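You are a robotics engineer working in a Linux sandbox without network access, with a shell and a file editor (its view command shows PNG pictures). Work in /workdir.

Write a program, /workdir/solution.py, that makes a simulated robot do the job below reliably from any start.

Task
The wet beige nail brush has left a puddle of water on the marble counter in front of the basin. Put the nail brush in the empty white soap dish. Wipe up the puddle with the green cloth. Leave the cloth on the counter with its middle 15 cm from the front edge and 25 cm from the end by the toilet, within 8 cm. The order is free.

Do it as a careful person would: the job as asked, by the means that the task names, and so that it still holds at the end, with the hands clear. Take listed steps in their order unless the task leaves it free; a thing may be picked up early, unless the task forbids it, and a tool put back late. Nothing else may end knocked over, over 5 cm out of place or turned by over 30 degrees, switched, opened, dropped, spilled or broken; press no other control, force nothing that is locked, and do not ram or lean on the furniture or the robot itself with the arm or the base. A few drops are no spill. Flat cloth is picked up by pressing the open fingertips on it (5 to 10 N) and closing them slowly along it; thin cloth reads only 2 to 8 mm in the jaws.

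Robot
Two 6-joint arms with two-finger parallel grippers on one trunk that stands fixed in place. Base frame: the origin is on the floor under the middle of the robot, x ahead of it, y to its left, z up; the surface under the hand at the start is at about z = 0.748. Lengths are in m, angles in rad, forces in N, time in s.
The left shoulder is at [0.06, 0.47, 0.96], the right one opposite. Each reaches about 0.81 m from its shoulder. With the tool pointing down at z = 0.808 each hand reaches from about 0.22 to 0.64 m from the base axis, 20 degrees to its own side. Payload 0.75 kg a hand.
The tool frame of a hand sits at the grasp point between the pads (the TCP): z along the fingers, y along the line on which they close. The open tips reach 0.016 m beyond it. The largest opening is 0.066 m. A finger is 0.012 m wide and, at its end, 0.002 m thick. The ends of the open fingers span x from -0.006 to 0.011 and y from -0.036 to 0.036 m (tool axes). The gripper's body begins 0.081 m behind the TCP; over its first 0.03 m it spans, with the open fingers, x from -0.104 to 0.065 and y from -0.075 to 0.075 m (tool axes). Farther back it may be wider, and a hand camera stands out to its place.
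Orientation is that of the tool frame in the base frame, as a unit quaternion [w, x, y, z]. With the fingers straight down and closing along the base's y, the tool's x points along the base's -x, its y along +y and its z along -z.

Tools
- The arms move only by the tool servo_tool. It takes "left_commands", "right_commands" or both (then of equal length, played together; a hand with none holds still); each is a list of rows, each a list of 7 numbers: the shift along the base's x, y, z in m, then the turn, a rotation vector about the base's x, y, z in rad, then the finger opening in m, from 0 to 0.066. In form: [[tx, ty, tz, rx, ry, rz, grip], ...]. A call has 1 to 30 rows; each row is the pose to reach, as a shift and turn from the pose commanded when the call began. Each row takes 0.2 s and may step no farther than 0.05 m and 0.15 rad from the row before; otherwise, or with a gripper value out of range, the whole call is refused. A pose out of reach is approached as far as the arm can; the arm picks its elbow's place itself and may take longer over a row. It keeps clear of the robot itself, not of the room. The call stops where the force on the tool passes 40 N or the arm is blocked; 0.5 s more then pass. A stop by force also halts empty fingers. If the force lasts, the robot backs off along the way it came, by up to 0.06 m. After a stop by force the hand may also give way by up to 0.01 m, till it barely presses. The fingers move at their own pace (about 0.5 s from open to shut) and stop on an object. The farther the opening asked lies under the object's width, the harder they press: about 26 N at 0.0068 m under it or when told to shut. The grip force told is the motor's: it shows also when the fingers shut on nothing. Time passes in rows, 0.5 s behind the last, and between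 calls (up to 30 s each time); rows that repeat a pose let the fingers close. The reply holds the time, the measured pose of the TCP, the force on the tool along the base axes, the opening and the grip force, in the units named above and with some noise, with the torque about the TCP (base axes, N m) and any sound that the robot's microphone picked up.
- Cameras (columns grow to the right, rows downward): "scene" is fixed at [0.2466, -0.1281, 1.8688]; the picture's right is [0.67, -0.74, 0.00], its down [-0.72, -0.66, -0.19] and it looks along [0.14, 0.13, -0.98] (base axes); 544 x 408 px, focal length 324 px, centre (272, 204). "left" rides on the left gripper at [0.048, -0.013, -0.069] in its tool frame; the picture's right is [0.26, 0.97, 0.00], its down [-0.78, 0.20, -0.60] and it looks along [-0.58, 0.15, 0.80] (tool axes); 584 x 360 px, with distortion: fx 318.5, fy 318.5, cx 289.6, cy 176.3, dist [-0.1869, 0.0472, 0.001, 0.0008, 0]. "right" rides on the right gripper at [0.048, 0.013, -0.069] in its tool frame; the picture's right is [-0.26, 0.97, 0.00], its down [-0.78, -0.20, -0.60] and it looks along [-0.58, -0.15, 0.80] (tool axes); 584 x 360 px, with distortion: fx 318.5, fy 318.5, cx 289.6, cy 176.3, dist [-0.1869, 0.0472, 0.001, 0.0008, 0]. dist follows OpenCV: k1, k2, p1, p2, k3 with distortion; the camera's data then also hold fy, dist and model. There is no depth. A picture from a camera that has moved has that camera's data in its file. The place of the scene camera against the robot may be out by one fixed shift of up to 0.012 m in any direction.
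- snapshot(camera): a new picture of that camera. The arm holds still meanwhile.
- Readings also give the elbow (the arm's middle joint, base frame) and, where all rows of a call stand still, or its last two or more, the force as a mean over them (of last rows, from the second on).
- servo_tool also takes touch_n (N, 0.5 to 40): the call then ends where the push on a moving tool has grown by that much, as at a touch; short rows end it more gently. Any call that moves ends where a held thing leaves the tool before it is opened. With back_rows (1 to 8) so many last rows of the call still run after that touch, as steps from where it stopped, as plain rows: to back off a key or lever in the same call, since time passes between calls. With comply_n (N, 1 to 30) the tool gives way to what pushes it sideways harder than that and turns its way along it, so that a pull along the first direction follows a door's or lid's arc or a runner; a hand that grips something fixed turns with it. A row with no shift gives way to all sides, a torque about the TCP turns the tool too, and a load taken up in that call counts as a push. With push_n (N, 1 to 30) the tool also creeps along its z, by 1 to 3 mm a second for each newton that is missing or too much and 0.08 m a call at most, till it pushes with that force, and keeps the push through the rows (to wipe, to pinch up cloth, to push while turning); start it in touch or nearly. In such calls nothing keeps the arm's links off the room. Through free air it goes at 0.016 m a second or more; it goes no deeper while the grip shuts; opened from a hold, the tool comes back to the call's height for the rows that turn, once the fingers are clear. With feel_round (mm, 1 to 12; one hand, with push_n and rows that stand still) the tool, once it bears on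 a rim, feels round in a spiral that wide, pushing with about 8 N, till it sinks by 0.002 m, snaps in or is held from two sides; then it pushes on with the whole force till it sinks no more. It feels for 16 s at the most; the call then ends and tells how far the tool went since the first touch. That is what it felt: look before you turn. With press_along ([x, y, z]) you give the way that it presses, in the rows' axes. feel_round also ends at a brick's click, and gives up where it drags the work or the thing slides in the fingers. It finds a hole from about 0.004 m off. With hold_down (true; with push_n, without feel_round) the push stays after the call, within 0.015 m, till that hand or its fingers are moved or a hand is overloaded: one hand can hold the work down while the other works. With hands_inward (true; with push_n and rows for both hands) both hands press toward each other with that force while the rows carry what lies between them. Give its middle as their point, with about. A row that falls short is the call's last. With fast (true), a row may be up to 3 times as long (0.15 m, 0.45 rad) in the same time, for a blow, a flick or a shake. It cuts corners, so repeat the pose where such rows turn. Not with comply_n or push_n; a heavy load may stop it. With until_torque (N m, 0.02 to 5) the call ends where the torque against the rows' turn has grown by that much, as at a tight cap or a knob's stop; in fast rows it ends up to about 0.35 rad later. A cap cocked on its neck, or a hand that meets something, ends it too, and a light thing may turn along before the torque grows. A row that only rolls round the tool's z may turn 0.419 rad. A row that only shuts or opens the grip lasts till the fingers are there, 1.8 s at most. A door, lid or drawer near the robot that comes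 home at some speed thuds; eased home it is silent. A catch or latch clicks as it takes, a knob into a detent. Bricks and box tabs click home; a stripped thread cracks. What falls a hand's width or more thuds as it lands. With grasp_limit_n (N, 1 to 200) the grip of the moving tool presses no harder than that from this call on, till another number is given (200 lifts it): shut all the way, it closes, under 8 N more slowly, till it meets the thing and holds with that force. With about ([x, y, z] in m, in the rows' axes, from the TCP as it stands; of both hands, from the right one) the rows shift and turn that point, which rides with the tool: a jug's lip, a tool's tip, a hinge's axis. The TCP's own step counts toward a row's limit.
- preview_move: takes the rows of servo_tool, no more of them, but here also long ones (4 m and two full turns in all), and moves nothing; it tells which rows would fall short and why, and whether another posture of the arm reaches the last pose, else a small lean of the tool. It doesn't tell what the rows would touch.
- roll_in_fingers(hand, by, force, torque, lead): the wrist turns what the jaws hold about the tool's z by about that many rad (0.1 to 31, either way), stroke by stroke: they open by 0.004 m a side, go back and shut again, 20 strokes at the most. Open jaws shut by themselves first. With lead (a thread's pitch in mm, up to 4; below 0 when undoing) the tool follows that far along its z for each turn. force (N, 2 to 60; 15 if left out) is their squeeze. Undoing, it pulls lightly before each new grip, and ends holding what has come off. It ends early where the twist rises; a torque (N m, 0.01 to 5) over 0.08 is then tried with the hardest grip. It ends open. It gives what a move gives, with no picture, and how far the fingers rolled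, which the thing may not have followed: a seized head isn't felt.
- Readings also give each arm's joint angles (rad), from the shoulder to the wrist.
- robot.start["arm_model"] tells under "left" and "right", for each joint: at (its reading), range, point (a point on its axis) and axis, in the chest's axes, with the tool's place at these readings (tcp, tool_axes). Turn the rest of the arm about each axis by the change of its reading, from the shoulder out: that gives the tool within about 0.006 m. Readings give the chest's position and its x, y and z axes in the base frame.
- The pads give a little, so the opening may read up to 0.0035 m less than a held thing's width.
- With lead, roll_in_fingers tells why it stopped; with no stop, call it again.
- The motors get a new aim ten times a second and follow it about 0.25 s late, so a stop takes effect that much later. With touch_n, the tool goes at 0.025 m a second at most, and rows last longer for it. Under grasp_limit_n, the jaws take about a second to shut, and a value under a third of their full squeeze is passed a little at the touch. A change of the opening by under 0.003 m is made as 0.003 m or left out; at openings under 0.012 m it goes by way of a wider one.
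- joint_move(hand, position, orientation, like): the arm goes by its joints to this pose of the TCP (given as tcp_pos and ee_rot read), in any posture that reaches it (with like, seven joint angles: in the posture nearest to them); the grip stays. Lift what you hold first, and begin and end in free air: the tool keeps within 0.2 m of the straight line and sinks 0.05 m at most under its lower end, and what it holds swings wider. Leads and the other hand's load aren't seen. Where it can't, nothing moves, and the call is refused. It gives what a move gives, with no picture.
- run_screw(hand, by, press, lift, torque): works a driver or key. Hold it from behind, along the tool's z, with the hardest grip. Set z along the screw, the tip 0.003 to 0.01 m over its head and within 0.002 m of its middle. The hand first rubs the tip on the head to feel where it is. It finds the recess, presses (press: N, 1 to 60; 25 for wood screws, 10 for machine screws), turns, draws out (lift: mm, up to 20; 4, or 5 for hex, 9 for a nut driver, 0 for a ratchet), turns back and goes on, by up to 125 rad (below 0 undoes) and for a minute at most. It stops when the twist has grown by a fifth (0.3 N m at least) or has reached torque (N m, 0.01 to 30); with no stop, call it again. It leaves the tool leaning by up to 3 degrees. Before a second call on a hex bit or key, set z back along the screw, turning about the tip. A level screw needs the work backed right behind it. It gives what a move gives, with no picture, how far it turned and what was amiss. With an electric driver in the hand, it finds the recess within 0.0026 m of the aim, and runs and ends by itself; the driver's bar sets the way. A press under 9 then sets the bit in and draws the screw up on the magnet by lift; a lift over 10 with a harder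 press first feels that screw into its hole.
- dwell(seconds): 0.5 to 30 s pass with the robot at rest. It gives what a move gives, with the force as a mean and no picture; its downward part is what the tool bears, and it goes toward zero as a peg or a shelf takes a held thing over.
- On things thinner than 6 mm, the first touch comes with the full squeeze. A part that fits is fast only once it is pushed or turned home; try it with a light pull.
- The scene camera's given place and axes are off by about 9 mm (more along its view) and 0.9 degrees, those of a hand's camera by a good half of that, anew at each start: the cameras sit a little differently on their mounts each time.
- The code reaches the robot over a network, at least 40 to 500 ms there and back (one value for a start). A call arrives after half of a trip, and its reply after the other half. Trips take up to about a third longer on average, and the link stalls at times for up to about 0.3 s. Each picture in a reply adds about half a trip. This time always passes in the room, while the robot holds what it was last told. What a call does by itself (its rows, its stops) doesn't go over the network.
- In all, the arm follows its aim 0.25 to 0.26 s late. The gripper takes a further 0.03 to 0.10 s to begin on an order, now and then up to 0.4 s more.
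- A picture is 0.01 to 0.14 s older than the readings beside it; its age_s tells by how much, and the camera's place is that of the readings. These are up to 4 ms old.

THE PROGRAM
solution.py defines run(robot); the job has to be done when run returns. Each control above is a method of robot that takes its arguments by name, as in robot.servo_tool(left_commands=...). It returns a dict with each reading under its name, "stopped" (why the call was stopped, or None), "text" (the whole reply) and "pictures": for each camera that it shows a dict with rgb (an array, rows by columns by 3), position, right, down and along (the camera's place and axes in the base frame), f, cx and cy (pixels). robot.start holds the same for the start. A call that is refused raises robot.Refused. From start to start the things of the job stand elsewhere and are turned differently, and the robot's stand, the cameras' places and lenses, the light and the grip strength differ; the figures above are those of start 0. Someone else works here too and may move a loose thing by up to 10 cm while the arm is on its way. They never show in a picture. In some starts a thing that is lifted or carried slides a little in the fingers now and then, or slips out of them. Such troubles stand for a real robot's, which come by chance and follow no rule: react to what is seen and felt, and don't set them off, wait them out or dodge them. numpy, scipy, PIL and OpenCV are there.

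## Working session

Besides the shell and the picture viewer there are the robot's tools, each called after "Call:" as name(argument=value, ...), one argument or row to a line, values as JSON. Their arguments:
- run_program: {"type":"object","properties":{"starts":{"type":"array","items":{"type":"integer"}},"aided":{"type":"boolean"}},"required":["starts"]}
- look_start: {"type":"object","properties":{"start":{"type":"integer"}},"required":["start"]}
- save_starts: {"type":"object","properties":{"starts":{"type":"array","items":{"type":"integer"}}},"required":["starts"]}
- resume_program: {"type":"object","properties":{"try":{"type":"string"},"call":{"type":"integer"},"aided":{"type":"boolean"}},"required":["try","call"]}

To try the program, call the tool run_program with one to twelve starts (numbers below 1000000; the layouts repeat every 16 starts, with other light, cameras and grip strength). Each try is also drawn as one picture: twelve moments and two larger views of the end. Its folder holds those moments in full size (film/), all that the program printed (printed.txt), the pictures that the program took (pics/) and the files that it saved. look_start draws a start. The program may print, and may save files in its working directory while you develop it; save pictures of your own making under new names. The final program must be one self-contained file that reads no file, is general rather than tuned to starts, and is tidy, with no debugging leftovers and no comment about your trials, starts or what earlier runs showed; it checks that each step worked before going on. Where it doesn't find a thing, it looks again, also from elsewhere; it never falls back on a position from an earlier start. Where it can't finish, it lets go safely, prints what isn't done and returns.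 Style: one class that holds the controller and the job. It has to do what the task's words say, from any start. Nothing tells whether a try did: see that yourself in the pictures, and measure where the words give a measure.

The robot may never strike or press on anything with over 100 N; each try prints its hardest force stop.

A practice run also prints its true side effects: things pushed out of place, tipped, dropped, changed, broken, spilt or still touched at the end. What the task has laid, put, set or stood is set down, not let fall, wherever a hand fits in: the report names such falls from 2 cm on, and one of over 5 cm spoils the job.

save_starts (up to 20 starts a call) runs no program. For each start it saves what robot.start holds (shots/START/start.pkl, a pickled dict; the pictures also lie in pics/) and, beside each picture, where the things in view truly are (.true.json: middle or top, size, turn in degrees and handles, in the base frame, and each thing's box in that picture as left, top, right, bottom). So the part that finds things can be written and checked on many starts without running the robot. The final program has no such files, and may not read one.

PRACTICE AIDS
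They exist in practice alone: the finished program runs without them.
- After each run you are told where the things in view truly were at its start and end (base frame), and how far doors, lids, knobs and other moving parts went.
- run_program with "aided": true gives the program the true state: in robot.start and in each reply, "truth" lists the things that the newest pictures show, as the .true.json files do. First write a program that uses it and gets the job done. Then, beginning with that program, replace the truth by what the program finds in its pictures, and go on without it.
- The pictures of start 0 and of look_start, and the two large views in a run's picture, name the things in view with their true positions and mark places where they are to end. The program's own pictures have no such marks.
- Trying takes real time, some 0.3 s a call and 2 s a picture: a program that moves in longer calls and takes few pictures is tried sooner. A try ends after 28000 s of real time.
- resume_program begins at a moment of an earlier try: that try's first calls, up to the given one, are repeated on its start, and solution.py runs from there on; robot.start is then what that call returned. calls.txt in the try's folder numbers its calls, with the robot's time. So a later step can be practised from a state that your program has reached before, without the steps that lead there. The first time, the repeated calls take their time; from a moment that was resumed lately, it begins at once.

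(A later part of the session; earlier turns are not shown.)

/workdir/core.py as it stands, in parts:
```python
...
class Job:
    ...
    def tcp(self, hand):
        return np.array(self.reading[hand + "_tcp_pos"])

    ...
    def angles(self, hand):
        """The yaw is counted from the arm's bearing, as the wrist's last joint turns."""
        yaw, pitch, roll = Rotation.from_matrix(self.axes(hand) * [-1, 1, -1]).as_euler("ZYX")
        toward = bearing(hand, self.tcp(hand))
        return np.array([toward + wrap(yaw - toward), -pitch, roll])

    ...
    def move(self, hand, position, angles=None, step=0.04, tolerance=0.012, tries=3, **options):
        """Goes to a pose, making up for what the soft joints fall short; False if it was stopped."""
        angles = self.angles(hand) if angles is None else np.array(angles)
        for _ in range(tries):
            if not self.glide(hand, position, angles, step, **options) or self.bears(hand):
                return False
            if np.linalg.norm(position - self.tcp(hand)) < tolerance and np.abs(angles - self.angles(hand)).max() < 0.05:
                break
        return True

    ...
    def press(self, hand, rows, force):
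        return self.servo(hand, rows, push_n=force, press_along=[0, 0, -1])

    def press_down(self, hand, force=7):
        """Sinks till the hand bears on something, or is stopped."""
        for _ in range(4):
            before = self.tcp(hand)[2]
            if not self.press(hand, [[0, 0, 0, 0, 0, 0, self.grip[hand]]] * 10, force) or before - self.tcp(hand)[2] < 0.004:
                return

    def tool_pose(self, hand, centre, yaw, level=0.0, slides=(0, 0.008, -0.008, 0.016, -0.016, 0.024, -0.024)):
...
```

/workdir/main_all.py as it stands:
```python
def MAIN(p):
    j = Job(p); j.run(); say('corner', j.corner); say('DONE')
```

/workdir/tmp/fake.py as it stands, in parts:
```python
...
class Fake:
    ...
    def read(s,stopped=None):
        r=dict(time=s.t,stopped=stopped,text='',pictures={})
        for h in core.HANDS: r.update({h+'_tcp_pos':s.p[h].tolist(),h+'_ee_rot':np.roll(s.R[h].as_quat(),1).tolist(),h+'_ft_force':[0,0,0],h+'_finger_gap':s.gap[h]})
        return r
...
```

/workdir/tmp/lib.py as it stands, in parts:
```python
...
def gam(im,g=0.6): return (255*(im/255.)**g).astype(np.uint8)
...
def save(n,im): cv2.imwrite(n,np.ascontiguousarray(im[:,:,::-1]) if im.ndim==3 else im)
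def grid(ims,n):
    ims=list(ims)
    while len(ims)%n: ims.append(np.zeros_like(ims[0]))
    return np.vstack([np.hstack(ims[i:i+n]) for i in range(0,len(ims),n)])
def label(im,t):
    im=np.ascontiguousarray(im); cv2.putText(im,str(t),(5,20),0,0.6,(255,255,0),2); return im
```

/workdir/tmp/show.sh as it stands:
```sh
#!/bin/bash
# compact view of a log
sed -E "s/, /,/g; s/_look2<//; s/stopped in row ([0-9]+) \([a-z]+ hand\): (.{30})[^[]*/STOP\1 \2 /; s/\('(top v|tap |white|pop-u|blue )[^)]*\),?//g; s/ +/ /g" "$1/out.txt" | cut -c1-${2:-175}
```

```bash
cd /workdir/tmp && ./show.sh ../runs/021_start119 200 | sed -E "s/\('green[^)]*\),?//" | sed -n '8,75p'
```

```text
 6 snap right #2 [take_brush<stow_brush] [('nail ',[0.374,-0.097,0.765],-129.0,0),('soap ',[0.376,-0.289,0.76],80.0,0)]
 brush [0.375,-0.102] 48 shown 0.77 sight 1.00
 7 14.6 r n5 d[0.032,0.05,-0.074] -> [0.3732,-0.1043,0.8148] [48,0,0] F[-10.0,-13.0,3.0] gap 0.0660 [move<travel<take_brush] 2s
 8 snap right #3 [take_brush<stow_brush] [('nail ',[0.374,-0.097,0.765],-129.0,0),('soap ',[0.376,-0.289,0.76],80.0,0),]
 brush [0.373,-0.099] 48 shown 0.68 sight 0.83
 9 17.9 r n5 d[0.0,0.0,-0.037] -> [0.3764,-0.0996,0.7827] [48,0,0] F[2.0,2.0,5.0] gap 0.0660 [move<take_brush<stow_brush] 2s
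 10 19.1 r n1 d[-0.003,-0.005,-0.005] -> [0.3735,-0.1032,0.7779] [48,0,0] F[2.0,3.0,4.0] gap 0.0660 [move<take_brush<stow_brush] 1s
 11 snap right #4 [take_brush<stow_brush] [('nail ',[0.374,-0.097,0.765],-129.0,0),('soap ',[0.376,-0.289,0.76],80.0,0),]
 brush [0.375,-0.098] 48 shown 0.74 sight 0.89
 12 21.9 r n5 d[-0.011,-0.013,0.002] -> [0.3591,-0.1193,0.7678] [48,32,0] F[9.0,10.0,-8.0] gap 0.0660 [move<lift_brush<take_brush] 2s
 13 23.2 r n2 d[0.003,0.003,0.012] -> [0.361,-0.1186,0.7756] [48,34,0] F[8.0,7.0,-9.0] gap 0.0660 [move<lift_brush<take_brush] 1s
 14 24.4 r n1 d[0.001,0.003,0.004] -> [0.3608,-0.118,0.7781] [48,34,0] F[0.0,2.0,-8.0] gap 0.0660 [move<lift_brush<take_brush] 1s
 15 26.3 r n1 d[0.0,0.0,0.0] -> [0.3607,-0.1178,0.7785] [48,34,0] F[-0.0,2.0,-4.0] gap 0.0350 inhand [24.0,2.0,-13.0] tilt 0 [set_grip<lift_brush<take_brush] 2s
 16 27.6 r n3 d[0.0,0.0,0.052] -> [0.3601,-0.1163,0.789] [48,34,0] F[3.0,5.0,-9.0] gap 0.0350 inhand [25.0,2.0,-13.0] tilt 0 REACH [move<rise<lift_brush] 2s
 17 28.9 r n3 d[0.001,-0.002,0.042] -> [0.3604,-0.1156,0.7924] [48,34,0] F[3.0,7.0,-10.0] gap 0.0350 inhand [25.0,2.0,-12.0] tilt 0 REACH [move<rise<lift_brush] 2s
 18 30.1 r n2 d[0.0,-0.002,0.039] -> [0.3603,-0.1149,0.7943] [48,34,0] F[8.0,9.0,-9.0] gap 0.0350 inhand [25.0,2.0,-12.0] tilt 1 REACH [move<rise<lift_brush] 1s
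 19 31.3 r n5 d[0.0,0.0,0.0] -> [0.3605,-0.1149,0.7947] [48,34,0] F[7.0,7.0,-10.0] gap 0.0350 inhand [25.0,2.0,-13.0] tilt 1 REACH [move<lift_brush<take_brush] 1s
 20 32.7 r n5 d[-0.0,0.0,-0.0] -> [0.3605,-0.1154,0.7949] [48,34,0] F[7.0,8.0,-8.0] gap 0.0350 inhand [25.0,3.0,-13.0] tilt 1 REACH [move<lift_brush<take_brush] 2s
 21 33.9 r n5 d[-0.0,0.001,-0.001] -> [0.3605,-0.1156,0.7951] [48,34,0] F[8.0,8.0,-9.0] gap 0.0350 inhand [25.0,3.0,-13.0] tilt 1 REACH [move<lift_brush<take_brush] 2s
 22 snap right #5 [side_view<put_in_dish<stow_brush] [('nail ',[0.375,-0.095,0.782],-127.0,1),('soap ',[0.376,-0.289,0.76],80.0,0),]
 23 35.8 r n2 d[0.0,0.0,0.031] -> [0.3606,-0.1152,0.7976] [48,35,0] F[5.0,8.0,-10.0] gap 0.0350 inhand [25.0,3.0,-13.0] tilt 1 REACH [move<rise<carry] 2s
 24 37.8 r n2 d[-0.0,-0.0,0.028] -> [0.361,-0.1186,0.8242] [48,34,0] F[3.0,3.0,-11.0] gap 0.0350 inhand [25.0,2.0,-13.0] tilt 1 [move<rise<carry] 2s
 25 40.6 r n9 d[-0.075,-0.171,-0.016] -> [0.2877,-0.2829,0.821] [81,1,0] F[9.0,9.0,-8.0] gap 0.0350 inhand [14.0,2.0,-24.0] tilt 33 [move<carry<put_in_dish] 3s
 26 41.7 r n1 d[-0.002,-0.007,0.005] -> [0.287,-0.2922,0.8262] [81,0,0] F[9.0,8.0,-8.0] gap 0.0350 inhand [13.0,1.0,-25.0] tilt 34 [move<carry<put_in_dish] 1s
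 27 snap right #6 [sits_level<put_in_dish<stow_brush] [('nail ',[0.287,-0.281,0.802],-93.0,35),('soap ',[0.376,-0.289,0.76],80.0,0)]
 brush_fills -> False
 28 43.9 r n2 d[0.0,0.0,0.04] -> [0.2835,-0.2954,0.862] [81,0,0] F[-1.0,-2.0,-10.0] gap 0.0350 inhand [11.0,0.0,-27.0] tilt 39 [move<rise<carry] 2s
 29 47.5 r n13 d[-0.033,0.315,0.008] -> [0.2535,0.021,0.8725] [0,1,-2] F[-7.0,-21.0,-3.0] gap 0.0348 inhand [13.0,-1.0,-26.0] tilt 36 [move<carry<hover] 4s
 30 50.2 r n8 d[-0.005,-0.005,-0.077] -> [0.2473,0.0223,0.8103] [0,0,0] F[1.0,7.0,12.0] gap 0.0350 inhand [14.0,1.0,-25.0] tilt 34 [move<hover<lay_brush] 3s
 31 51.5 r n2 d[0.001,-0.006,-0.014] -> [0.2473,0.0175,0.7931] [0,0,0] F[0.0,6.0,8.0] gap 0.0350 inhand [18.0,1.0,-18.0] tilt 15 [move<hover<lay_brush] 2s
 32 52.7 r n1 d[0.001,-0.001,0.003] -> [0.2487,0.0156,0.7917] [0,0,0] F[-1.0,5.0,5.0] gap 0.0350 inhand [17.0,1.0,-18.0] tilt 13 [move<hover<lay_brush] 1s
 33 53.8 r n1 d[-0.0,0.001,0.004] -> [0.2487,0.0154,0.7915] [0,0,0] F[3.0,9.0,3.0] gap 0.0350 inhand [17.0,1.0,-17.0] tilt 13 [move<hover<lay_brush] 1s
 34 56.7 r n10 d[0.0,0.0,0.0] -> [0.2493,0.0161,0.7798] [0,0,0] F[1.0,5.0,7.0] gap 0.0350 inhand [19.0,1.0,-13.0] tilt 2 [press_down<set_down<lay_brush] 4s
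 35 59.7 r n10 d[0.0,0.0,0.0] -> [0.2494,0.0159,0.777] [0,0,0] F[-1.0,4.0,10.0] gap 0.0350 inhand [19.0,1.0,-12.0] tilt 0 [press_down<set_down<lay_brush] 4s
 36 61.5 r n1 d[0.0,0.0,0.0] -> [0.2512,0.0135,0.7726] [0,0,0] F[-0.0,4.0,4.0] gap 0.0530 [set_grip<let_go<set_down] 2s
 37 63.1 r n3 d[0.0,0.0,0.04] -> [0.2475,0.0042,0.7882] [0,-1,-2] F[-1.0,-2.0,-8.0] gap 0.0530 [move<rise<let_go] 2s
 38 64.5 r n2 d[0.004,0.009,0.024] -> [0.2512,0.0129,0.8118] [0,0,0] F[-1.0,-2.0,-8.0] gap 0.0530 [move<rise<let_go] 1s
 39 65.9 r n1 d[0.0,0.0,0.0] -> [0.2517,0.014,0.8139] [0,0,0] F[-1.0,-3.0,-8.0] gap 0.0660 [set_grip<let_go<set_down] 1s
 40 67.4 r n3 d[0.0,0.0,0.044] -> [0.2528,0.0164,0.8555] [0,0,0] F[-2.0,-2.0,-8.0] gap 0.0660 [move<rise<travel] 1s
 41 71.8 r n17 d[0.047,-0.656,0.125] -> [0.3017,-0.6289,1.0044] [0,0,2] F[-9.0,6.0,-6.0] gap 0.0660 [move<travel<park] 3s
 42 73.0 r n1 d[-0.002,-0.011,-0.004] -> [0.2998,-0.6405,1.0011] [0,0,0] F[-8.0,8.0,-3.0] gap 0.0660 [move<travel<park] 1s
 43 snap scene #7 [search<find<stow_brush] [('nail ',[0.268,0.014,0.765],-174.0,0),('soap ',[0.376,-0.289,0.76],80.0,0)]
 dish [0.37,-0.291] 84 shown 0.96 sight 1.00
 44 snap scene #8 [search<find<stow_brush] [('nail ',[0.268,0.014,0.765],-174.0,0),('soap ',[0.376,-0.289,0.76],80.0,0)]
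 brush [0.264,0.002] 8 shown 0.78 sight 1.00
 45 79.2 r n17 d[-0.085,0.635,-0.104] -> [0.2158,-0.0136,0.8938] [8,0,-1] F[-4.0,-18.0,-2.0] gap 0.0660 [move<travel<take_brush] 4s
 46 snap right #9 [take_brush<stow_brush] [('nail ',[0.268,0.014,0.765],-174.0,0),('soap ',[0.376,-0.289,0.76],80.0,0)]
 brush [0.265,0.01] 3 shown 0.83 sight 1.00
 47 82.1 r n5 d[0.049,0.024,-0.079] -> [0.2621,0.0089,0.8145] [3,0,0] F[-9.0,-18.0,3.0] gap 0.0660 [move<travel<take_brush] 2s
 48 snap right #10 [take_brush<stow_brush] [('nail ',[0.268,0.014,0.765],-174.0,0),('soap ',[0.376,-0.289,0.76],80.0,0)]
 brush [0.265,0.012] 3 shown 0.71 sight 0.83
 49 85.4 r n5 d[0.0,0.0,-0.036] -> [0.2653,0.0136,0.7823] [3,0,0] F[1.0,4.0,5.0] gap 0.0660 [move<take_brush<stow_brush] 2s
 50 86.6 r n1 d[-0.003,-0.005,-0.004] -> [0.2637,0.0098,0.7769] [3,0,0] F[2.0,4.0,4.0] gap 0.0660 [move<take_brush<stow_brush] 1s
 51 snap right #11 [take_brush<stow_brush] [('nail ',[0.268,0.014,0.765],-174.0,0),('soap ',[0.376,-0.289,0.76],80.0,0)]
 brush [0.266,0.012] 3 shown 0.73 sight 0.86
 52 88.8 r n1 d[0.0,0.0,0.0] -> [0.2633,0.0092,0.776] [3,0,0] F[4.0,6.0,7.0] gap 0.0350 inhand [6.0,0.0,-11.0] tilt 0 [set_grip<lift_brush<lift_brush] 2s
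 53 90.4 r n3 d[0.0,0.0,0.05] -> [0.2586,-0.0003,0.802] [2,-1,-3] F[-2.0,-2.0,-9.0] gap 0.0350 inhand [5.0,0.0,-11.0] tilt 2 [move<rise<lift_brush] 2s
 54 91.7 r n2 d[0.005,0.01,0.024] -> [0.2626,0.0103,0.8257] [2,0,0] F[-0.0,-1.0,-7.0] gap 0.0350 inhand [5.0,0.0,-11.0] tilt 0 [move<rise<lift_brush] 2s
 55 snap right #12 [side_view<put_in_dish<stow_brush] [('nail ',[0.268,0.011,0.815],-172.0,0),('soap ',[0.376,-0.289,0.76],80.0,0)]
 56 96.1 r n13 d[0.007,-0.304,-0.02] -> [0.2726,-0.2854,0.8274] [84,0,4] F[10.0,8.0,-6.0] gap 0.0350 inhand [4.0,1.0,-11.0] tilt 6 [move<carry<put_in_dish] 4s
 57 97.3 r n1 d[-0.003,-0.008,-0.001] -> [0.2701,-0.2955,0.8264] [84,0,0] F[11.0,7.0,-5.0] gap 0.0350 inhand [4.0,1.0,-11.0] tilt 1 [move<carry<put_in_dish] 1s
 58 snap right #13 [sits_level<put_in_dish<stow_brush] [('nail ',[0.27,-0.291,0.815],-90.0,1),('soap ',[0.376,-0.289,0.76],80.0,0)]
 brush_fills -> True
 59 snap right #14 [dish_from_beside<put_in_dish<stow_brush] [('nail ',[0.27,-0.291,0.815],-90.0,1),('soap ',[0.376,-0.289,0.76],80.0,0)]
 dish [0.377,-0.297] 72 shown 0.49 sight 0.50
 60 100.6 r n5 d[0.106,-0.004,-0.004] -> [0.3718,-0.2973,0.8268] [73,0,0] F[-12.0,-5.0,1.0] gap 0.0350 inhand [5.0,0.0,-12.0] tilt 0 [move<carry<hover] 2s
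 61 102.0 r n2 d[0.001,-0.004,-0.019] -> [0.3754,-0.3018,0.8095] [72,0,0] F[-5.0,-2.0,4.0] gap 0.0350 inhand [5.0,1.0,-11.0] tilt 1 [move<hover<put_in_dish] 1s
 62 103.2 r n1 d[-0.003,0.0,-0.001] -> [0.3758,-0.3006,0.8084] [72,0,0] F[4.0,3.0,5.0] gap 0.0350 inhand [5.0,0.0,-11.0] tilt 1 [move<hover<put_in_dish] 1s
```

```bash
cd /workdir && python - <<'E'
s=open('core.py').read()
def rep(a,b):
    global s
    assert s.count(a)==1,(s.count(a),a)
    s=s.replace(a,b)
rep('''            if np.linalg.norm(position - self.tcp(hand)) < tolerance and np.abs(angles - self.angles(hand)).max() < 0.05:
                break
''','''            aligned = np.abs(angles - self.angles(hand)).max() < 0.05
            if aligned and np.linalg.norm(position - self.tcp(hand)) < tolerance:
                break
''')
rep('''            if not self.press(hand, [[0, 0, 0, 0, 0, 0, self.grip[hand]]] * 10, force) or before - self.tcp(hand)[2] < 0.004:
                return
''','''            finished = self.press(hand, [[0, 0, 0, 0, 0, 0, self.grip[hand]]] * 10, force)
            if not finished or before - self.tcp(hand)[2] < 0.004:
                return
''')
open('core.py','w').write(s)
E
awk '{ if (length($0)>120) print FILENAME": "FNR" "length($0) }' core.py
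cp core.py core_022.py; cat core.py devtail.py main_all.py > tmp/soltest.py; cd tmp; timeout 550 python scen.py 'none:0,5,11,13' 'slipdish:1,3,8' 'dishnear:2,6' 'brush:4,9'; cd ..; cp core.py solution.py; python -c "import solution; print('ok')"; python -m pyflakes solution.py 2>&1 | head
```

```text
none0 ok 79 ; none5 ok 79 ; none11 ok 79 ; none13 ok 79 ; slipdish1 ok 96 ; slipdish3 ok 97 ; slipdish8 ok 96 ; dishnear2 ok 92 ; dishnear6 ok 91 ; brush4 ok 86 ; brush9 ok 84 
ok
python3.13: No module named pyflakes
```

Call:
run_program(
  starts=[126,127,128,129,130,131,132,133,134,135,136,137],
  aided=false,
)

```text
start 126: the program ran to its end; ended at 534 s after 425 calls; force stops 0; side effects: none; picture: runs/022_start126/film.png
truly, at the start (base frame, m): nail brush middle [0.346, 0.073, 0.765], turned -129.0 degrees; soap dish top [0.424, -0.157, 0.758], turned -155.0 degrees; green cloth middle [0.638, 0.422, 0.76], its own corners [[0.647, 0.51, 0.752], [0.696, 0.467, 0.754], [0.662, 0.517, 0.752], [0.618, 0.451, 0.757]], 21% lying open; counter front strip top [0.285, -0.15, 0.748], turned -90.0 degrees; soap dish middle [0.424, -0.157, 0.76], turned -155.0 degrees; white tray middle [0.73, 0.45, 0.756], turned -88.0 degrees
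truly, at the end (base frame, m): nail brush middle [0.391, 0.039, 0.765], turned -121.0 degrees; soap dish top [0.424, -0.157, 0.758], turned -155.0 degrees; green cloth middle [0.307, 0.301, 0.761], its own corners [[0.325, 0.365, 0.749], [0.362, 0.341, 0.749], [0.315, 0.377, 0.749], [0.286, 0.314, 0.76]], 16% lying open; counter front strip top [0.285, -0.15, 0.748], turned -90.0 degrees; blue cloth middle [0.559, -0.684, 0.749], its own corners [[0.412, -0.829, 0.749], [0.693, -0.831, 0.749], [0.701, -0.548, 0.749], [0.42, -0.545, 0.749]], 100% lying open
truly, parts that move: pop-up drain stopper slides from 0 (shut) to 10 (open) mm: -0 at the start, -0 to -0 on the way, -0 at the end; tap lever turns from 0 (shut) to 40 (open) degrees: -0 at the start, -0 to -0 on the way, -0 at the end; tap temperature dial turns from 0 (shut) to 90 (open) degrees: 0 at the start, 0 to 0 on the way, 0 at the end
Not done: the nail brush in the soap dish (the nail brush wouldn't go in the dish).

start 127: the program ran to its end; ended at 134 s after 92 calls; force stops 0; side effects: none; picture: runs/022_start127/film.png
truly, at the start (base frame, m): nail brush middle [0.33, -0.093, 0.765], turned 13.0 degrees; soap dish top [0.369, -0.226, 0.758], turned 22.0 degrees; green cloth middle [0.638, 0.372, 0.76], its own corners [[0.647, 0.46, 0.752], [0.696, 0.417, 0.754], [0.662, 0.467, 0.752], [0.618, 0.401, 0.757]], 21% lying open; counter front strip top [0.285, -0.2, 0.748], turned -90.0 degrees; soap dish middle [0.369, -0.226, 0.76], turned 22.0 degrees
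truly, at the end (base frame, m): nail brush middle [0.376, -0.226, 0.774], turned 25.0 degrees; soap dish top [0.369, -0.226, 0.758], turned 22.0 degrees; green cloth middle [0.322, 0.25, 0.763], its own corners [[0.323, 0.298, 0.749], [0.36, 0.282, 0.749], [0.311, 0.313, 0.75], [0.298, 0.267, 0.761]], 14% lying open; counter front strip top [0.285, -0.2, 0.748], turned -90.0 degrees; blue cloth middle [0.559, -0.734, 0.749], its own corners [[0.412, -0.879, 0.749], [0.693, -0.881, 0.749], [0.701, -0.598, 0.749], [0.42, -0.595, 0.749]], 100% lying open
truly, parts that move: tap lever turns from 0 (shut) to 40 (open) degrees: -0 at the start, -0 to -0 on the way, -0 at the end; pop-up drain stopper slides from 0 (shut) to 10 (open) mm: -0 at the start, -0 to -0 on the way, -0 at the end

start 128: the program ran to its end; ended at 201 s after 127 calls; force stops 0; side effects: none; picture: runs/022_start128/film.png
truly, at the start (base frame, m): nail brush middle [0.248, -0.259, 0.765], turned -167.0 degrees; soap dish top [0.382, -0.428, 0.758], turned -174.0 degrees; green cloth middle [0.688, 0.322, 0.76], its own corners [[0.697, 0.41, 0.752], [0.746, 0.367, 0.754], [0.712, 0.417, 0.752], [0.668, 0.351, 0.757]], 21% lying open; counter front strip top [0.335, -0.25, 0.748], turned -90.0 degrees; soap dish middle [0.382, -0.428, 0.76], turned -174.0 degrees
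truly, at the end (base frame, m): nail brush middle [0.39, -0.432, 0.774], turned -174.0 degrees; soap dish top [0.382, -0.428, 0.758], turned -174.0 degrees; green cloth middle [0.35, 0.215, 0.765], its own corners [[0.342, 0.261, 0.749], [0.391, 0.247, 0.749], [0.337, 0.267, 0.751], [0.332, 0.23, 0.781]], 14% lying open; counter front strip top [0.335, -0.25, 0.748], turned -90.0 degrees; soap dish middle [0.382, -0.428, 0.76], turned -174.0 degrees; blue cloth middle [0.609, -0.784, 0.749], its own corners [[0.462, -0.929, 0.749], [0.743, -0.931, 0.749], [0.751, -0.648, 0.749], [0.469, -0.645, 0.749]], 100% lying open
truly, parts that move: top vanity drawer slides from 0 (shut) to 575 (open) mm: 0 at the start, 0 to 0 on the way, 0 at the end; towel ring turns from 0 (shut) to 100 (open) degrees: 0 at the start, 0 to 0 on the way, 0 at the end; tap lever turns from 0 (shut) to 40 (open) degrees: -0 at the start, -0 to -0 on the way, -0 at the end; tap temperature dial turns from 0 (shut) to 90 (open) degrees: 0 at the start, 0 to 0 on the way, 0 at the end; pop-up drain stopper slides from 0 (shut) to 10 (open) mm: -0 at the start, -0 to -0 on the way, -0 at the end

start 129: the program ran to its end; ended at 140 s after 86 calls; force stops 0; side effects: none; picture: runs/022_start129/film.png
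truly, at the start (base frame, m): nail brush middle [0.346, -0.138, 0.765], turned -53.0 degrees; soap dish top [0.473, -0.387, 0.758], turned -145.0 degrees; green cloth middle [0.688, 0.372, 0.76], its own corners [[0.697, 0.46, 0.752], [0.746, 0.417, 0.754], [0.712, 0.467, 0.752], [0.668, 0.401, 0.757]], 21% lying open; counter front strip top [0.335, -0.2, 0.748], turned -90.0 degrees; soap dish middle [0.473, -0.387, 0.76], turned -145.0 degrees
truly, at the end (base frame, m): nail brush middle [0.481, -0.391, 0.774], turned 32.0 degrees; soap dish top [0.473, -0.387, 0.758], turned -145.0 degrees; green cloth middle [0.351, 0.256, 0.764], its own corners [[0.351, 0.313, 0.749], [0.396, 0.294, 0.749], [0.342, 0.318, 0.752], [0.329, 0.269, 0.773]], 14% lying open; counter front strip top [0.335, -0.2, 0.748], turned -90.0 degrees; soap dish middle [0.473, -0.387, 0.76], turned -145.0 degrees; blue cloth middle [0.609, -0.734, 0.749], its own corners [[0.462, -0.879, 0.749], [0.743, -0.881, 0.749], [0.751, -0.598, 0.749], [0.469, -0.595, 0.749]], 100% lying open; towel ring middle [0.156, 0.385, 0.604], turned to 0.0 degrees (shut 0.0, open 100.0)
truly, parts that move: towel ring turns from 0 (shut) to 100 (open) degrees: 0 at the start, 0 to 0 on the way, 0 at the end; tap lever turns from 0 (shut) to 40 (open) degrees: -0 at the start, -0 to -0 on the way, -0 at the end; tap temperature dial turns from 0 (shut) to 90 (open) degrees: 0 at the start, 0 to 0 on the way, 0 at the end; pop-up drain stopper slides from 0 (shut) to 10 (open) mm: -0 at the start, -0 to -0 on the way, -0 at the end

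start 130: the program ran to its end; ended at 160 s after 87 calls; force stops 0; side effects: none; picture: runs/022_start130/film.png
truly, at the start (base frame, m): nail brush middle [0.341, 0.023, 0.765], turned 164.0 degrees; soap dish top [0.385, -0.219, 0.758], turned 85.0 degrees; green cloth middle [0.638, 0.372, 0.76], its own corners [[0.647, 0.46, 0.752], [0.696, 0.417, 0.754], [0.662, 0.467, 0.752], [0.618, 0.401, 0.757]], 21% lying open; counter front strip top [0.285, -0.2, 0.748], turned -90.0 degrees; soap dish middle [0.385, -0.219, 0.76], turned 85.0 degrees; white tray middle [0.73, 0.4, 0.756], turned -88.0 degrees; tap lever middle [0.798, 0.197, 0.844], turned to -0.0 degrees (shut 0.0, open 40.0); tap temperature dial middle [0.817, 0.196, 0.836], turned to 0.0 degrees (shut 0.0, open 90.0)
truly, at the end (base frame, m): nail brush middle [0.386, -0.217, 0.774], turned -94.0 degrees; soap dish top [0.385, -0.219, 0.758], turned 85.0 degrees; green cloth middle [0.304, 0.24, 0.764], its own corners [[0.299, 0.298, 0.749], [0.34, 0.287, 0.749], [0.285, 0.305, 0.749], [0.28, 0.251, 0.771]], 14% lying open; counter front strip top [0.285, -0.2, 0.748], turned -90.0 degrees; blue cloth middle [0.559, -0.734, 0.749], its own corners [[0.412, -0.879, 0.749], [0.693, -0.881, 0.749], [0.701, -0.598, 0.749], [0.419, -0.595, 0.749]], 100% lying open
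truly, parts that move: tap lever turns from 0 (shut) to 40 (open) degrees: -0 at the start, -0 to -0 on the way, -0 at the end; tap temperature dial turns from 0 (shut) to 90 (open) degrees: 0 at the start, 0 to 0 on the way, 0 at the end; pop-up drain stopper slides from 0 (shut) to 10 (open) mm: -0 at the start, -0 to -0 on the way, -0 at the end

start 131: the program ran to its end; ended at 141 s after 88 calls; force stops 0; side effects: none; picture: runs/022_start131/film.png
truly, at the start (base frame, m): nail brush middle [0.364, 0.041, 0.765], turned -26.0 degrees; soap dish top [0.394, -0.239, 0.758], turned -96.0 degrees; green cloth middle [0.688, 0.372, 0.76], its own corners [[0.697, 0.46, 0.752], [0.746, 0.417, 0.754], [0.712, 0.467, 0.752], [0.668, 0.401, 0.757]], 21% lying open; counter front strip top [0.335, -0.2, 0.748], turned -90.0 degrees; soap dish middle [0.394, -0.239, 0.76], turned -96.0 degrees; white tray middle [0.78, 0.4, 0.756], turned -88.0 degrees
truly, at the end (base frame, m): nail brush middle [0.396, -0.239, 0.774], turned 81.0 degrees; soap dish top [0.394, -0.239, 0.758], turned -96.0 degrees; green cloth middle [0.345, 0.258, 0.762], its own corners [[0.351, 0.312, 0.749], [0.39, 0.301, 0.749], [0.337, 0.319, 0.75], [0.33, 0.277, 0.774]], 15% lying open; counter front strip top [0.335, -0.2, 0.748], turned -90.0 degrees; blue cloth middle [0.609, -0.734, 0.749], its own corners [[0.462, -0.879, 0.749], [0.743, -0.881, 0.749], [0.751, -0.598, 0.749], [0.47, -0.595, 0.749]], 100% lying open; towel ring middle [0.156, 0.385, 0.604], turned to 0.0 degrees (shut 0.0, open 100.0)
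truly, parts that move: towel ring turns from 0 (shut) to 100 (open) degrees: 0 at the start, 0 to 0 on the way, 0 at the end; pop-up drain stopper slides from 0 (shut) to 10 (open) mm: -0 at the start, -0 to -0 on the way, -0 at the end; tap lever turns from 0 (shut) to 40 (open) degrees: -0 at the start, -0 to -0 on the way, -0 at the end; tap temperature dial turns from 0 (shut) to 90 (open) degrees: 0 at the start, 0 to 0 on the way, 0 at the end

start 132: the program ran to its end; ended at 169 s after 103 calls; force stops 0; side effects: none; picture: runs/022_start132/film.png
truly, at the start (base frame, m): nail brush middle [0.34, -0.067, 0.765], turned 111.0 degrees; soap dish top [0.391, -0.265, 0.758], turned 115.0 degrees; green cloth middle [0.638, 0.372, 0.76], its own corners [[0.647, 0.46, 0.752], [0.696, 0.417, 0.754], [0.662, 0.467, 0.752], [0.618, 0.401, 0.757]], 21% lying open; counter front strip top [0.285, -0.2, 0.748], turned -90.0 degrees; soap dish middle [0.391, -0.265, 0.76], turned 115.0 degrees; white tray middle [0.73, 0.4, 0.756], turned -88.0 degrees; tap lever middle [0.798, 0.197, 0.844], turned to -0.0 degrees (shut 0.0, open 40.0); tap temperature dial middle [0.817, 0.196, 0.836], turned to 0.0 degrees (shut 0.0, open 90.0)
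truly, at the end (base frame, m): nail brush middle [0.387, -0.265, 0.774], turned 115.0 degrees; soap dish top [0.391, -0.265, 0.758], turned 115.0 degrees; green cloth middle [0.31, 0.256, 0.763], its own corners [[0.313, 0.308, 0.749], [0.349, 0.3, 0.749], [0.296, 0.317, 0.749], [0.287, 0.268, 0.771]], 14% lying open; counter front strip top [0.285, -0.2, 0.748], turned -90.0 degrees; blue cloth middle [0.559, -0.734, 0.749], its own corners [[0.412, -0.879, 0.749], [0.693, -0.881, 0.749], [0.701, -0.598, 0.749], [0.419, -0.595, 0.749]], 100% lying open
truly, parts that move: tap lever turns from 0 (shut) to 40 (open) degrees: -0 at the start, -0 to -0 on the way, -0 at the end; tap temperature dial turns from 0 (shut) to 90 (open) degrees: 0 at the start, 0 to 0 on the way, 0 at the end; pop-up drain stopper slides from 0 (shut) to 10 (open) mm: -0 at the start, -0 to -0 on the way, -0 at the end

start 133: the program ran to its end; ended at 139 s after 87 calls; force stops 0; side effects: none; picture: runs/022_start133/film.png
truly, at the start (base frame, m): nail brush middle [0.344, -0.006, 0.765], turned -170.0 degrees; soap dish top [0.408, -0.257, 0.758], turned -155.0 degrees; green cloth middle [0.638, 0.372, 0.76], its own corners [[0.647, 0.46, 0.752], [0.696, 0.417, 0.754], [0.662, 0.467, 0.752], [0.618, 0.401, 0.757]], 21% lying open; counter front strip top [0.285, -0.2, 0.748], turned -90.0 degrees; soap dish middle [0.408, -0.257, 0.76], turned -155.0 degrees; white tray middle [0.73, 0.4, 0.756], turned -88.0 degrees; tap lever middle [0.798, 0.197, 0.844], turned to -0.0 degrees (shut 0.0, open 40.0); tap temperature dial middle [0.817, 0.196, 0.836], turned to 0.0 degrees (shut 0.0, open 90.0)
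truly, at the end (base frame, m): nail brush middle [0.411, -0.266, 0.774], turned -159.0 degrees; soap dish top [0.408, -0.257, 0.758], turned -155.0 degrees; green cloth middle [0.312, 0.267, 0.763], its own corners [[0.316, 0.32, 0.749], [0.354, 0.311, 0.749], [0.299, 0.33, 0.75], [0.292, 0.279, 0.772]], 15% lying open; counter front strip top [0.285, -0.2, 0.748], turned -90.0 degrees; blue cloth middle [0.559, -0.734, 0.749], its own corners [[0.412, -0.879, 0.749], [0.693, -0.881, 0.749], [0.701, -0.598, 0.749], [0.419, -0.595, 0.749]], 100% lying open
truly, parts that move: tap lever turns from 0 (shut) to 40 (open) degrees: -0 at the start, -0 to -0 on the way, -0 at the end; tap temperature dial turns from 0 (shut) to 90 (open) degrees: 0 at the start, 0 to 0 on the way, 0 at the end; pop-up drain stopper slides from 0 (shut) to 10 (open) mm: -0 at the start, -0 to -0 on the way, -0 at the end

start 134: the program ran to its end; ended at 173 s after 88 calls; force stops 0; side effects: none; picture: runs/022_start134/film.png
truly, at the start (base frame, m): nail brush middle [0.268, 0.01, 0.765], turned 42.0 degrees; soap dish top [0.42, -0.214, 0.758], turned -43.0 degrees; green cloth middle [0.638, 0.372, 0.76], its own corners [[0.647, 0.46, 0.752], [0.696, 0.417, 0.754], [0.662, 0.467, 0.752], [0.618, 0.401, 0.757]], 21% lying open; counter front strip top [0.285, -0.2, 0.748], turned -90.0 degrees; soap dish middle [0.42, -0.214, 0.76], turned -43.0 degrees; white tray middle [0.73, 0.4, 0.756], turned -88.0 degrees; tap lever middle [0.798, 0.197, 0.844], turned to -0.0 degrees (shut 0.0, open 40.0)
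truly, at the end (base frame, m): nail brush middle [0.416, -0.222, 0.774], turned -51.0 degrees; soap dish top [0.418, -0.216, 0.758], turned -42.0 degrees; green cloth middle [0.309, 0.27, 0.761], its own corners [[0.3, 0.331, 0.749], [0.352, 0.323, 0.749], [0.3, 0.341, 0.749], [0.293, 0.281, 0.768]], 16% lying open; counter front strip top [0.285, -0.2, 0.748], turned -90.0 degrees; blue cloth middle [0.559, -0.734, 0.749], its own corners [[0.412, -0.879, 0.749], [0.693, -0.881, 0.749], [0.701, -0.598, 0.749], [0.419, -0.595, 0.749]], 100% lying open
truly, parts that move: tap lever turns from 0 (shut) to 40 (open) degrees: -0 at the start, -0 to -0 on the way, -0 at the end; pop-up drain stopper slides from 0 (shut) to 10 (open) mm: -0 at the start, -0 to -0 on the way, -0 at the end; tap temperature dial turns from 0 (shut) to 90 (open) degrees: 0 at the start, 0 to 0 on the way, 0 at the end

start 135: the program ran to its end; ended at 137 s after 85 calls; force stops 0; side effects: none; picture: runs/022_start135/film.png
truly, at the start (base frame, m): nail brush middle [0.374, -0.097, 0.765], turned -129.0 degrees; soap dish top [0.376, -0.289, 0.758], turned 80.0 degrees; green cloth middle [0.638, 0.372, 0.76], its own corners [[0.647, 0.46, 0.752], [0.696, 0.417, 0.754], [0.662, 0.467, 0.752], [0.618, 0.401, 0.757]], 21% lying open; counter front strip top [0.285, -0.2, 0.748], turned -90.0 degrees; soap dish middle [0.376, -0.289, 0.76], turned 80.0 degrees; tap lever middle [0.798, 0.197, 0.844], turned to -0.0 degrees (shut 0.0, open 40.0); white tray middle [0.73, 0.4, 0.756], turned -88.0 degrees; tap temperature dial middle [0.817, 0.196, 0.836], turned to 0.0 degrees (shut 0.0, open 90.0)
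truly, at the end (base frame, m): nail brush middle [0.372, -0.3, 0.774], turned -98.0 degrees; soap dish top [0.376, -0.289, 0.758], turned 80.0 degrees; green cloth middle [0.321, 0.266, 0.763], its own corners [[0.331, 0.319, 0.749], [0.369, 0.306, 0.749], [0.314, 0.331, 0.749], [0.298, 0.276, 0.772]], 15% lying open; counter front strip top [0.285, -0.2, 0.748], turned -90.0 degrees; blue cloth middle [0.559, -0.734, 0.749], its own corners [[0.412, -0.879, 0.749], [0.693, -0.881, 0.749], [0.701, -0.598, 0.749], [0.419, -0.595, 0.749]], 100% lying open; soap dish middle [0.376, -0.289, 0.76], turned 80.0 degrees
truly, parts that move: tap lever turns from 0 (shut) to 40 (open) degrees: -0 at the start, -0 to -0 on the way, -0 at the end; tap temperature dial turns from 0 (shut) to 90 (open) degrees: 0 at the start, 0 to 0 on the way, 0 at the end; pop-up drain stopper slides from 0 (shut) to 10 (open) mm: -0 at the start, -0 to -0 on the way, -0 at the end

start 136: the program ran to its end; ended at 147 s after 89 calls; force stops 0; side effects: none; picture: runs/022_start136/film.png
truly, at the start (base frame, m): nail brush middle [0.444, -0.028, 0.765], turned 93.0 degrees; soap dish top [0.43, -0.23, 0.758], turned 64.0 degrees; green cloth middle [0.688, 0.372, 0.76], its own corners [[0.697, 0.46, 0.752], [0.746, 0.417, 0.754], [0.712, 0.467, 0.752], [0.668, 0.401, 0.757]], 21% lying open; counter front strip top [0.335, -0.2, 0.748], turned -90.0 degrees; soap dish middle [0.43, -0.23, 0.76], turned 64.0 degrees; white tray middle [0.78, 0.4, 0.756], turned -88.0 degrees; tap lever middle [0.848, 0.197, 0.844], turned to -0.0 degrees (shut 0.0, open 40.0); tap temperature dial middle [0.867, 0.196, 0.836], turned to 0.0 degrees (shut 0.0, open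 90.0)
truly, at the end (base frame, m): nail brush middle [0.437, -0.224, 0.774], turned 61.0 degrees; soap dish top [0.43, -0.23, 0.758], turned 64.0 degrees; green cloth middle [0.338, 0.259, 0.761], its own corners [[0.313, 0.302, 0.751], [0.362, 0.31, 0.749], [0.317, 0.326, 0.749], [0.318, 0.271, 0.763]], 16% lying open; counter front strip top [0.335, -0.2, 0.748], turned -90.0 degrees; blue cloth middle [0.609, -0.734, 0.749], its own corners [[0.462, -0.879, 0.749], [0.743, -0.881, 0.749], [0.751, -0.598, 0.749], [0.469, -0.595, 0.749]], 100% lying open; towel ring middle [0.156, 0.385, 0.604], turned to 0.0 degrees (shut 0.0, open 100.0)
truly, parts that move: tap lever turns from 0 (shut) to 40 (open) degrees: -0 at the start, -0 to -0 on the way, -0 at the end; tap temperature dial turns from 0 (shut) to 90 (open) degrees: 0 at the start, 0 to 0 on the way, 0 at the end; towel ring turns from 0 (shut) to 100 (open) degrees: 0 at the start, 0 to 0 on the way, 0 at the end; pop-up drain stopper slides from 0 (shut) to 10 (open) mm: -0 at the start, -0 to -0 on the way, -0 at the end

start 137: the program ran to its end; ended at 163 s after 85 calls; force stops 0; side effects: none; picture: runs/022_start137/film.png
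truly, at the start (base frame, m): nail brush middle [0.237, -0.372, 0.765], turned 135.0 degrees; soap dish top [0.438, -0.354, 0.758], turned -119.0 degrees; green cloth middle [0.688, 0.322, 0.76], its own corners [[0.697, 0.41, 0.752], [0.746, 0.367, 0.754], [0.712, 0.417, 0.752], [0.668, 0.351, 0.757]], 21% lying open; counter front strip top [0.335, -0.25, 0.748], turned -90.0 degrees; soap dish middle [0.438, -0.354, 0.76], turned -119.0 degrees
truly, at the end (base frame, m): nail brush middle [0.438, -0.359, 0.774], turned -127.0 degrees; soap dish top [0.438, -0.354, 0.758], turned -119.0 degrees; green cloth middle [0.348, 0.207, 0.762], its own corners [[0.328, 0.265, 0.749], [0.382, 0.262, 0.749], [0.322, 0.267, 0.75], [0.329, 0.219, 0.768]], 16% lying open; counter front strip top [0.335, -0.25, 0.748], turned -90.0 degrees; soap dish middle [0.438, -0.354, 0.76], turned -119.0 degrees; blue cloth middle [0.609, -0.784, 0.749], its own corners [[0.462, -0.929, 0.749], [0.743, -0.931, 0.749], [0.751, -0.648, 0.749], [0.469, -0.645, 0.749]], 100% lying open
truly, parts that move: towel ring turns from 0 (shut) to 100 (open) degrees: 0 at the start, 0 to 0 on the way, 0 at the end; tap lever turns from 0 (shut) to 40 (open) degrees: -0 at the start, -0 to -0 on the way, -0 at the end; tap temperature dial turns from 0 (shut) to 90 (open) degrees: 0 at the start, 0 to 0 on the way, 0 at the end; pop-up drain stopper slides from 0 (shut) to 10 (open) mm: -0 at the start, -0 to -0 on the way, -0 at the end
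```

```bash
cd /workdir/runs/022_start126 && ls; ls pics | wc -l; head -c 600 calls.txt; echo; sed -n '1,75p' calls.txt | cut -c1-170
```

```text
calls.txt
film
film.png
pics
printed.txt
solution.py
262
1 1.9 s servo_tool
2 6.0 s servo_tool
3 6.1 s snapshot
4 6.6 s snapshot
5 10.9 s servo_tool
6 11.1 s snapshot
7 13.1 s servo_tool
8 13.2 s snapshot
9 15.8 s servo_tool
10 16.0 s snapshot
11 17.7 s servo_tool
12 19.0 s servo_tool
13 20.6 s servo_tool
14 22.4 s servo_tool
15 23.7 s servo_tool
16 24.7 s servo_tool
17 25.8 s servo_tool
18 30.2 s servo_tool
19 31.1 s servo_tool
20 31.2 s snapshot
21 31.6 s snapshot
22 35.8 s servo_tool
23 35.9 s snapshot
24 38.0 s servo_tool
25 38.2 s snapshot
26 40.7 s servo_tool
27 41.5 s servo_tool
28 41.6 s snapshot
29 43.5 s servo_tool
30 44.6 s servo_tool
31 
1 1.9 s servo_tool
2 6.0 s servo_tool
3 6.1 s snapshot
4 6.6 s snapshot
5 10.9 s servo_tool
6 11.1 s snapshot
7 13.1 s servo_tool
8 13.2 s snapshot
9 15.8 s servo_tool
10 16.0 s snapshot
11 17.7 s servo_tool
12 19.0 s servo_tool
13 20.6 s servo_tool
14 22.4 s servo_tool
15 23.7 s servo_tool
16 24.7 s servo_tool
17 25.8 s servo_tool
18 30.2 s servo_tool
19 31.1 s servo_tool
20 31.2 s snapshot
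21 31.6 s snapshot
22 35.8 s servo_tool
23 35.9 s snapshot
24 38.0 s servo_tool
25 38.2 s snapshot
26 40.7 s servo_tool
27 41.5 s servo_tool
28 41.6 s snapshot
29 43.5 s servo_tool
30 44.6 s servo_tool
31 45.6 s servo_tool
32 45.8 s snapshot
33 47.6 s servo_tool
34 48.4 s servo_tool
35 48.6 s snapshot
36 51.1 s servo_tool
37 51.9 s servo_tool
38 53.0 s servo_tool
39 53.1 s snapshot
40 55.0 s servo_tool
41 55.8 s servo_tool
42 57.0 s servo_tool
43 57.2 s snapshot
44 59.3 s servo_tool
45 60.1 s servo_tool
46 60.2 s snapshot
47 62.7 s servo_tool
48 62.8 s snapshot
49 64.5 s servo_tool
50 65.5 s servo_tool
51 66.7 s servo_tool
52 66.8 s snapshot
53 68.7 s servo_tool
54 69.5 s servo_tool
55 69.6 s snapshot
56 72.1 s servo_tool
57 73.0 s servo_tool
58 73.1 s snapshot
59 74.9 s servo_tool
60 76.1 s servo_tool
61 77.1 s servo_tool
62 77.2 s snapshot
63 79.2 s servo_tool
64 80.0 s servo_tool
65 80.2 s snapshot
66 81.7 s servo_tool
67 82.6 s servo_tool
68 86.9 s servo_tool
69 87.0 s snapshot
70 87.5 s snapshot
71 91.6 s servo_tool
72 91.7 s snapshot
73 93.8 s servo_tool
74 94.0 s snapshot
75 96.2 s servo_tool
```

View /workdir/runs/022_start126/film.png

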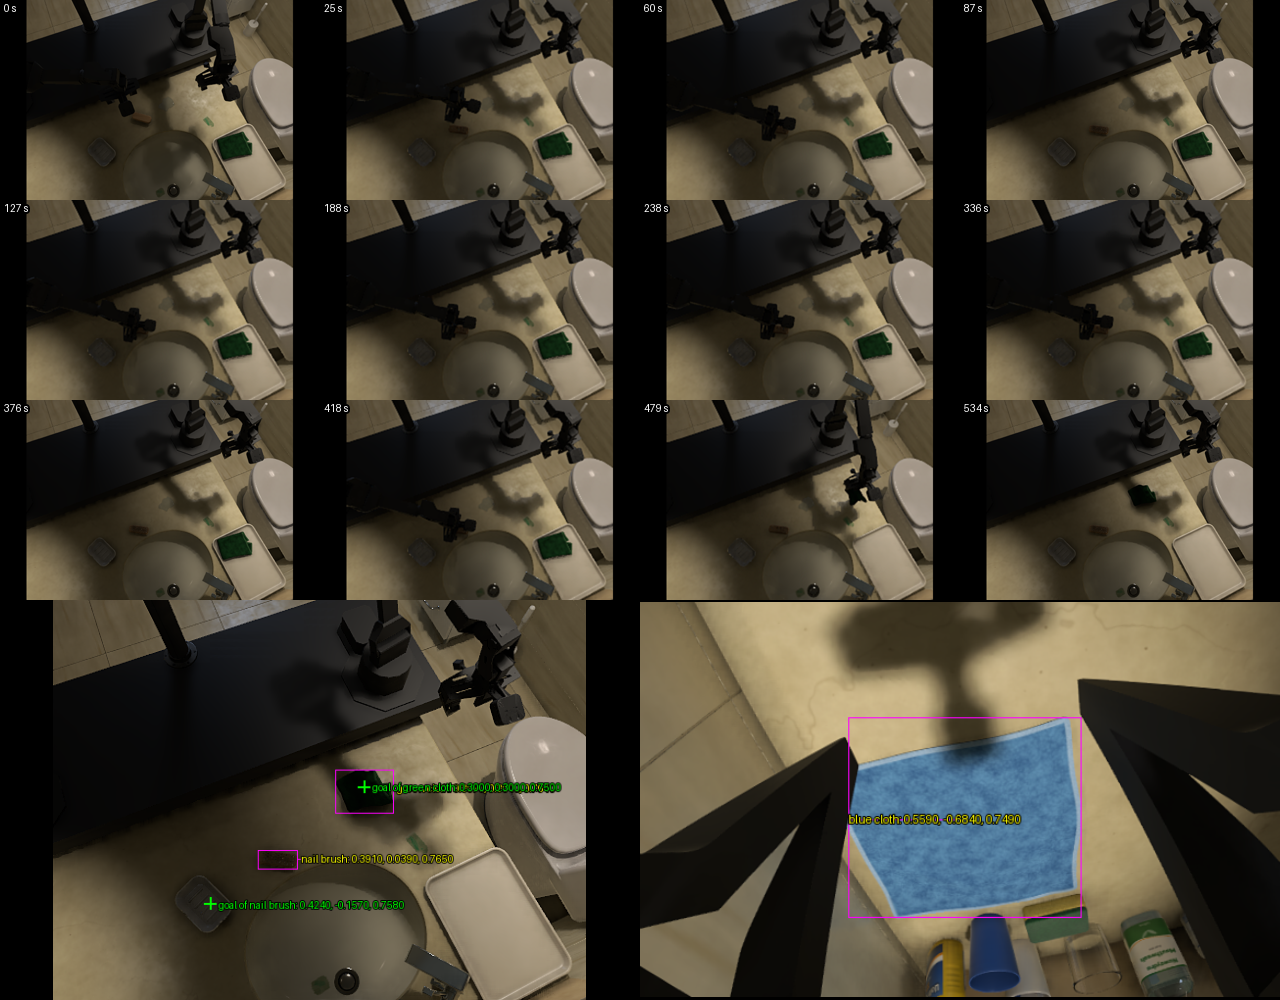

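```bash
cd /workdir/tmp && ls ../runs/022_start126/pics | grep png | head -30 | tr '\n' ' '; cat ../runs/022_start126/pics/$(ls ../runs/022_start126/pics | grep json | sed -n 6p); cat > vp.py <<'E'
import sys,glob,cv2,numpy as np
from lib import *
fs=sorted(glob.glob(f'../runs/{sys.argv[1]}/pics/*.png'))
a,b=int(sys.argv[2]),int(sys.argv[3])
ims=[label(cv2.resize(gam(cv2.imread(f)[:,:,::-1]),(438,270)),f.split('/')[-1][:-4]) for f in fs[a:b]]
save('v2.png',grid(ims,4))
E
python vp.py 022_start126 2 22
```

```text
000_left.png 000_right.png 000_scene.png 004_scene.png 005_scene.png 007_right.png 010_right.png 012_right.png 025_scene.png 026_scene.png 028_right.png 031_right.png 034_right.png 039_right.png 042_right.png 047_right.png 052_right.png 056_right.png 058_right.png 063_right.png 066_right.png 070_right.png 074_right.png 078_right.png 083_scene.png 084_scene.png 086_right.png 089_right.png 093_right.png 098_right.png {"position": [0.2542, -0.0379, 0.9429], "right": [-0.5461, 0.8372, 0.0298], "down": [0.6105, 0.3734, 0.6986], "along": [0.5737, 0.3998, -0.7149], "f": 318.5, "cx": 289.6, "cy": 176.3, "fy": 318.5, "dist": [-0.1869, 0.0472, 0.001, 0.0008, 0], "model": "radial", "age_s": 0.045}
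```

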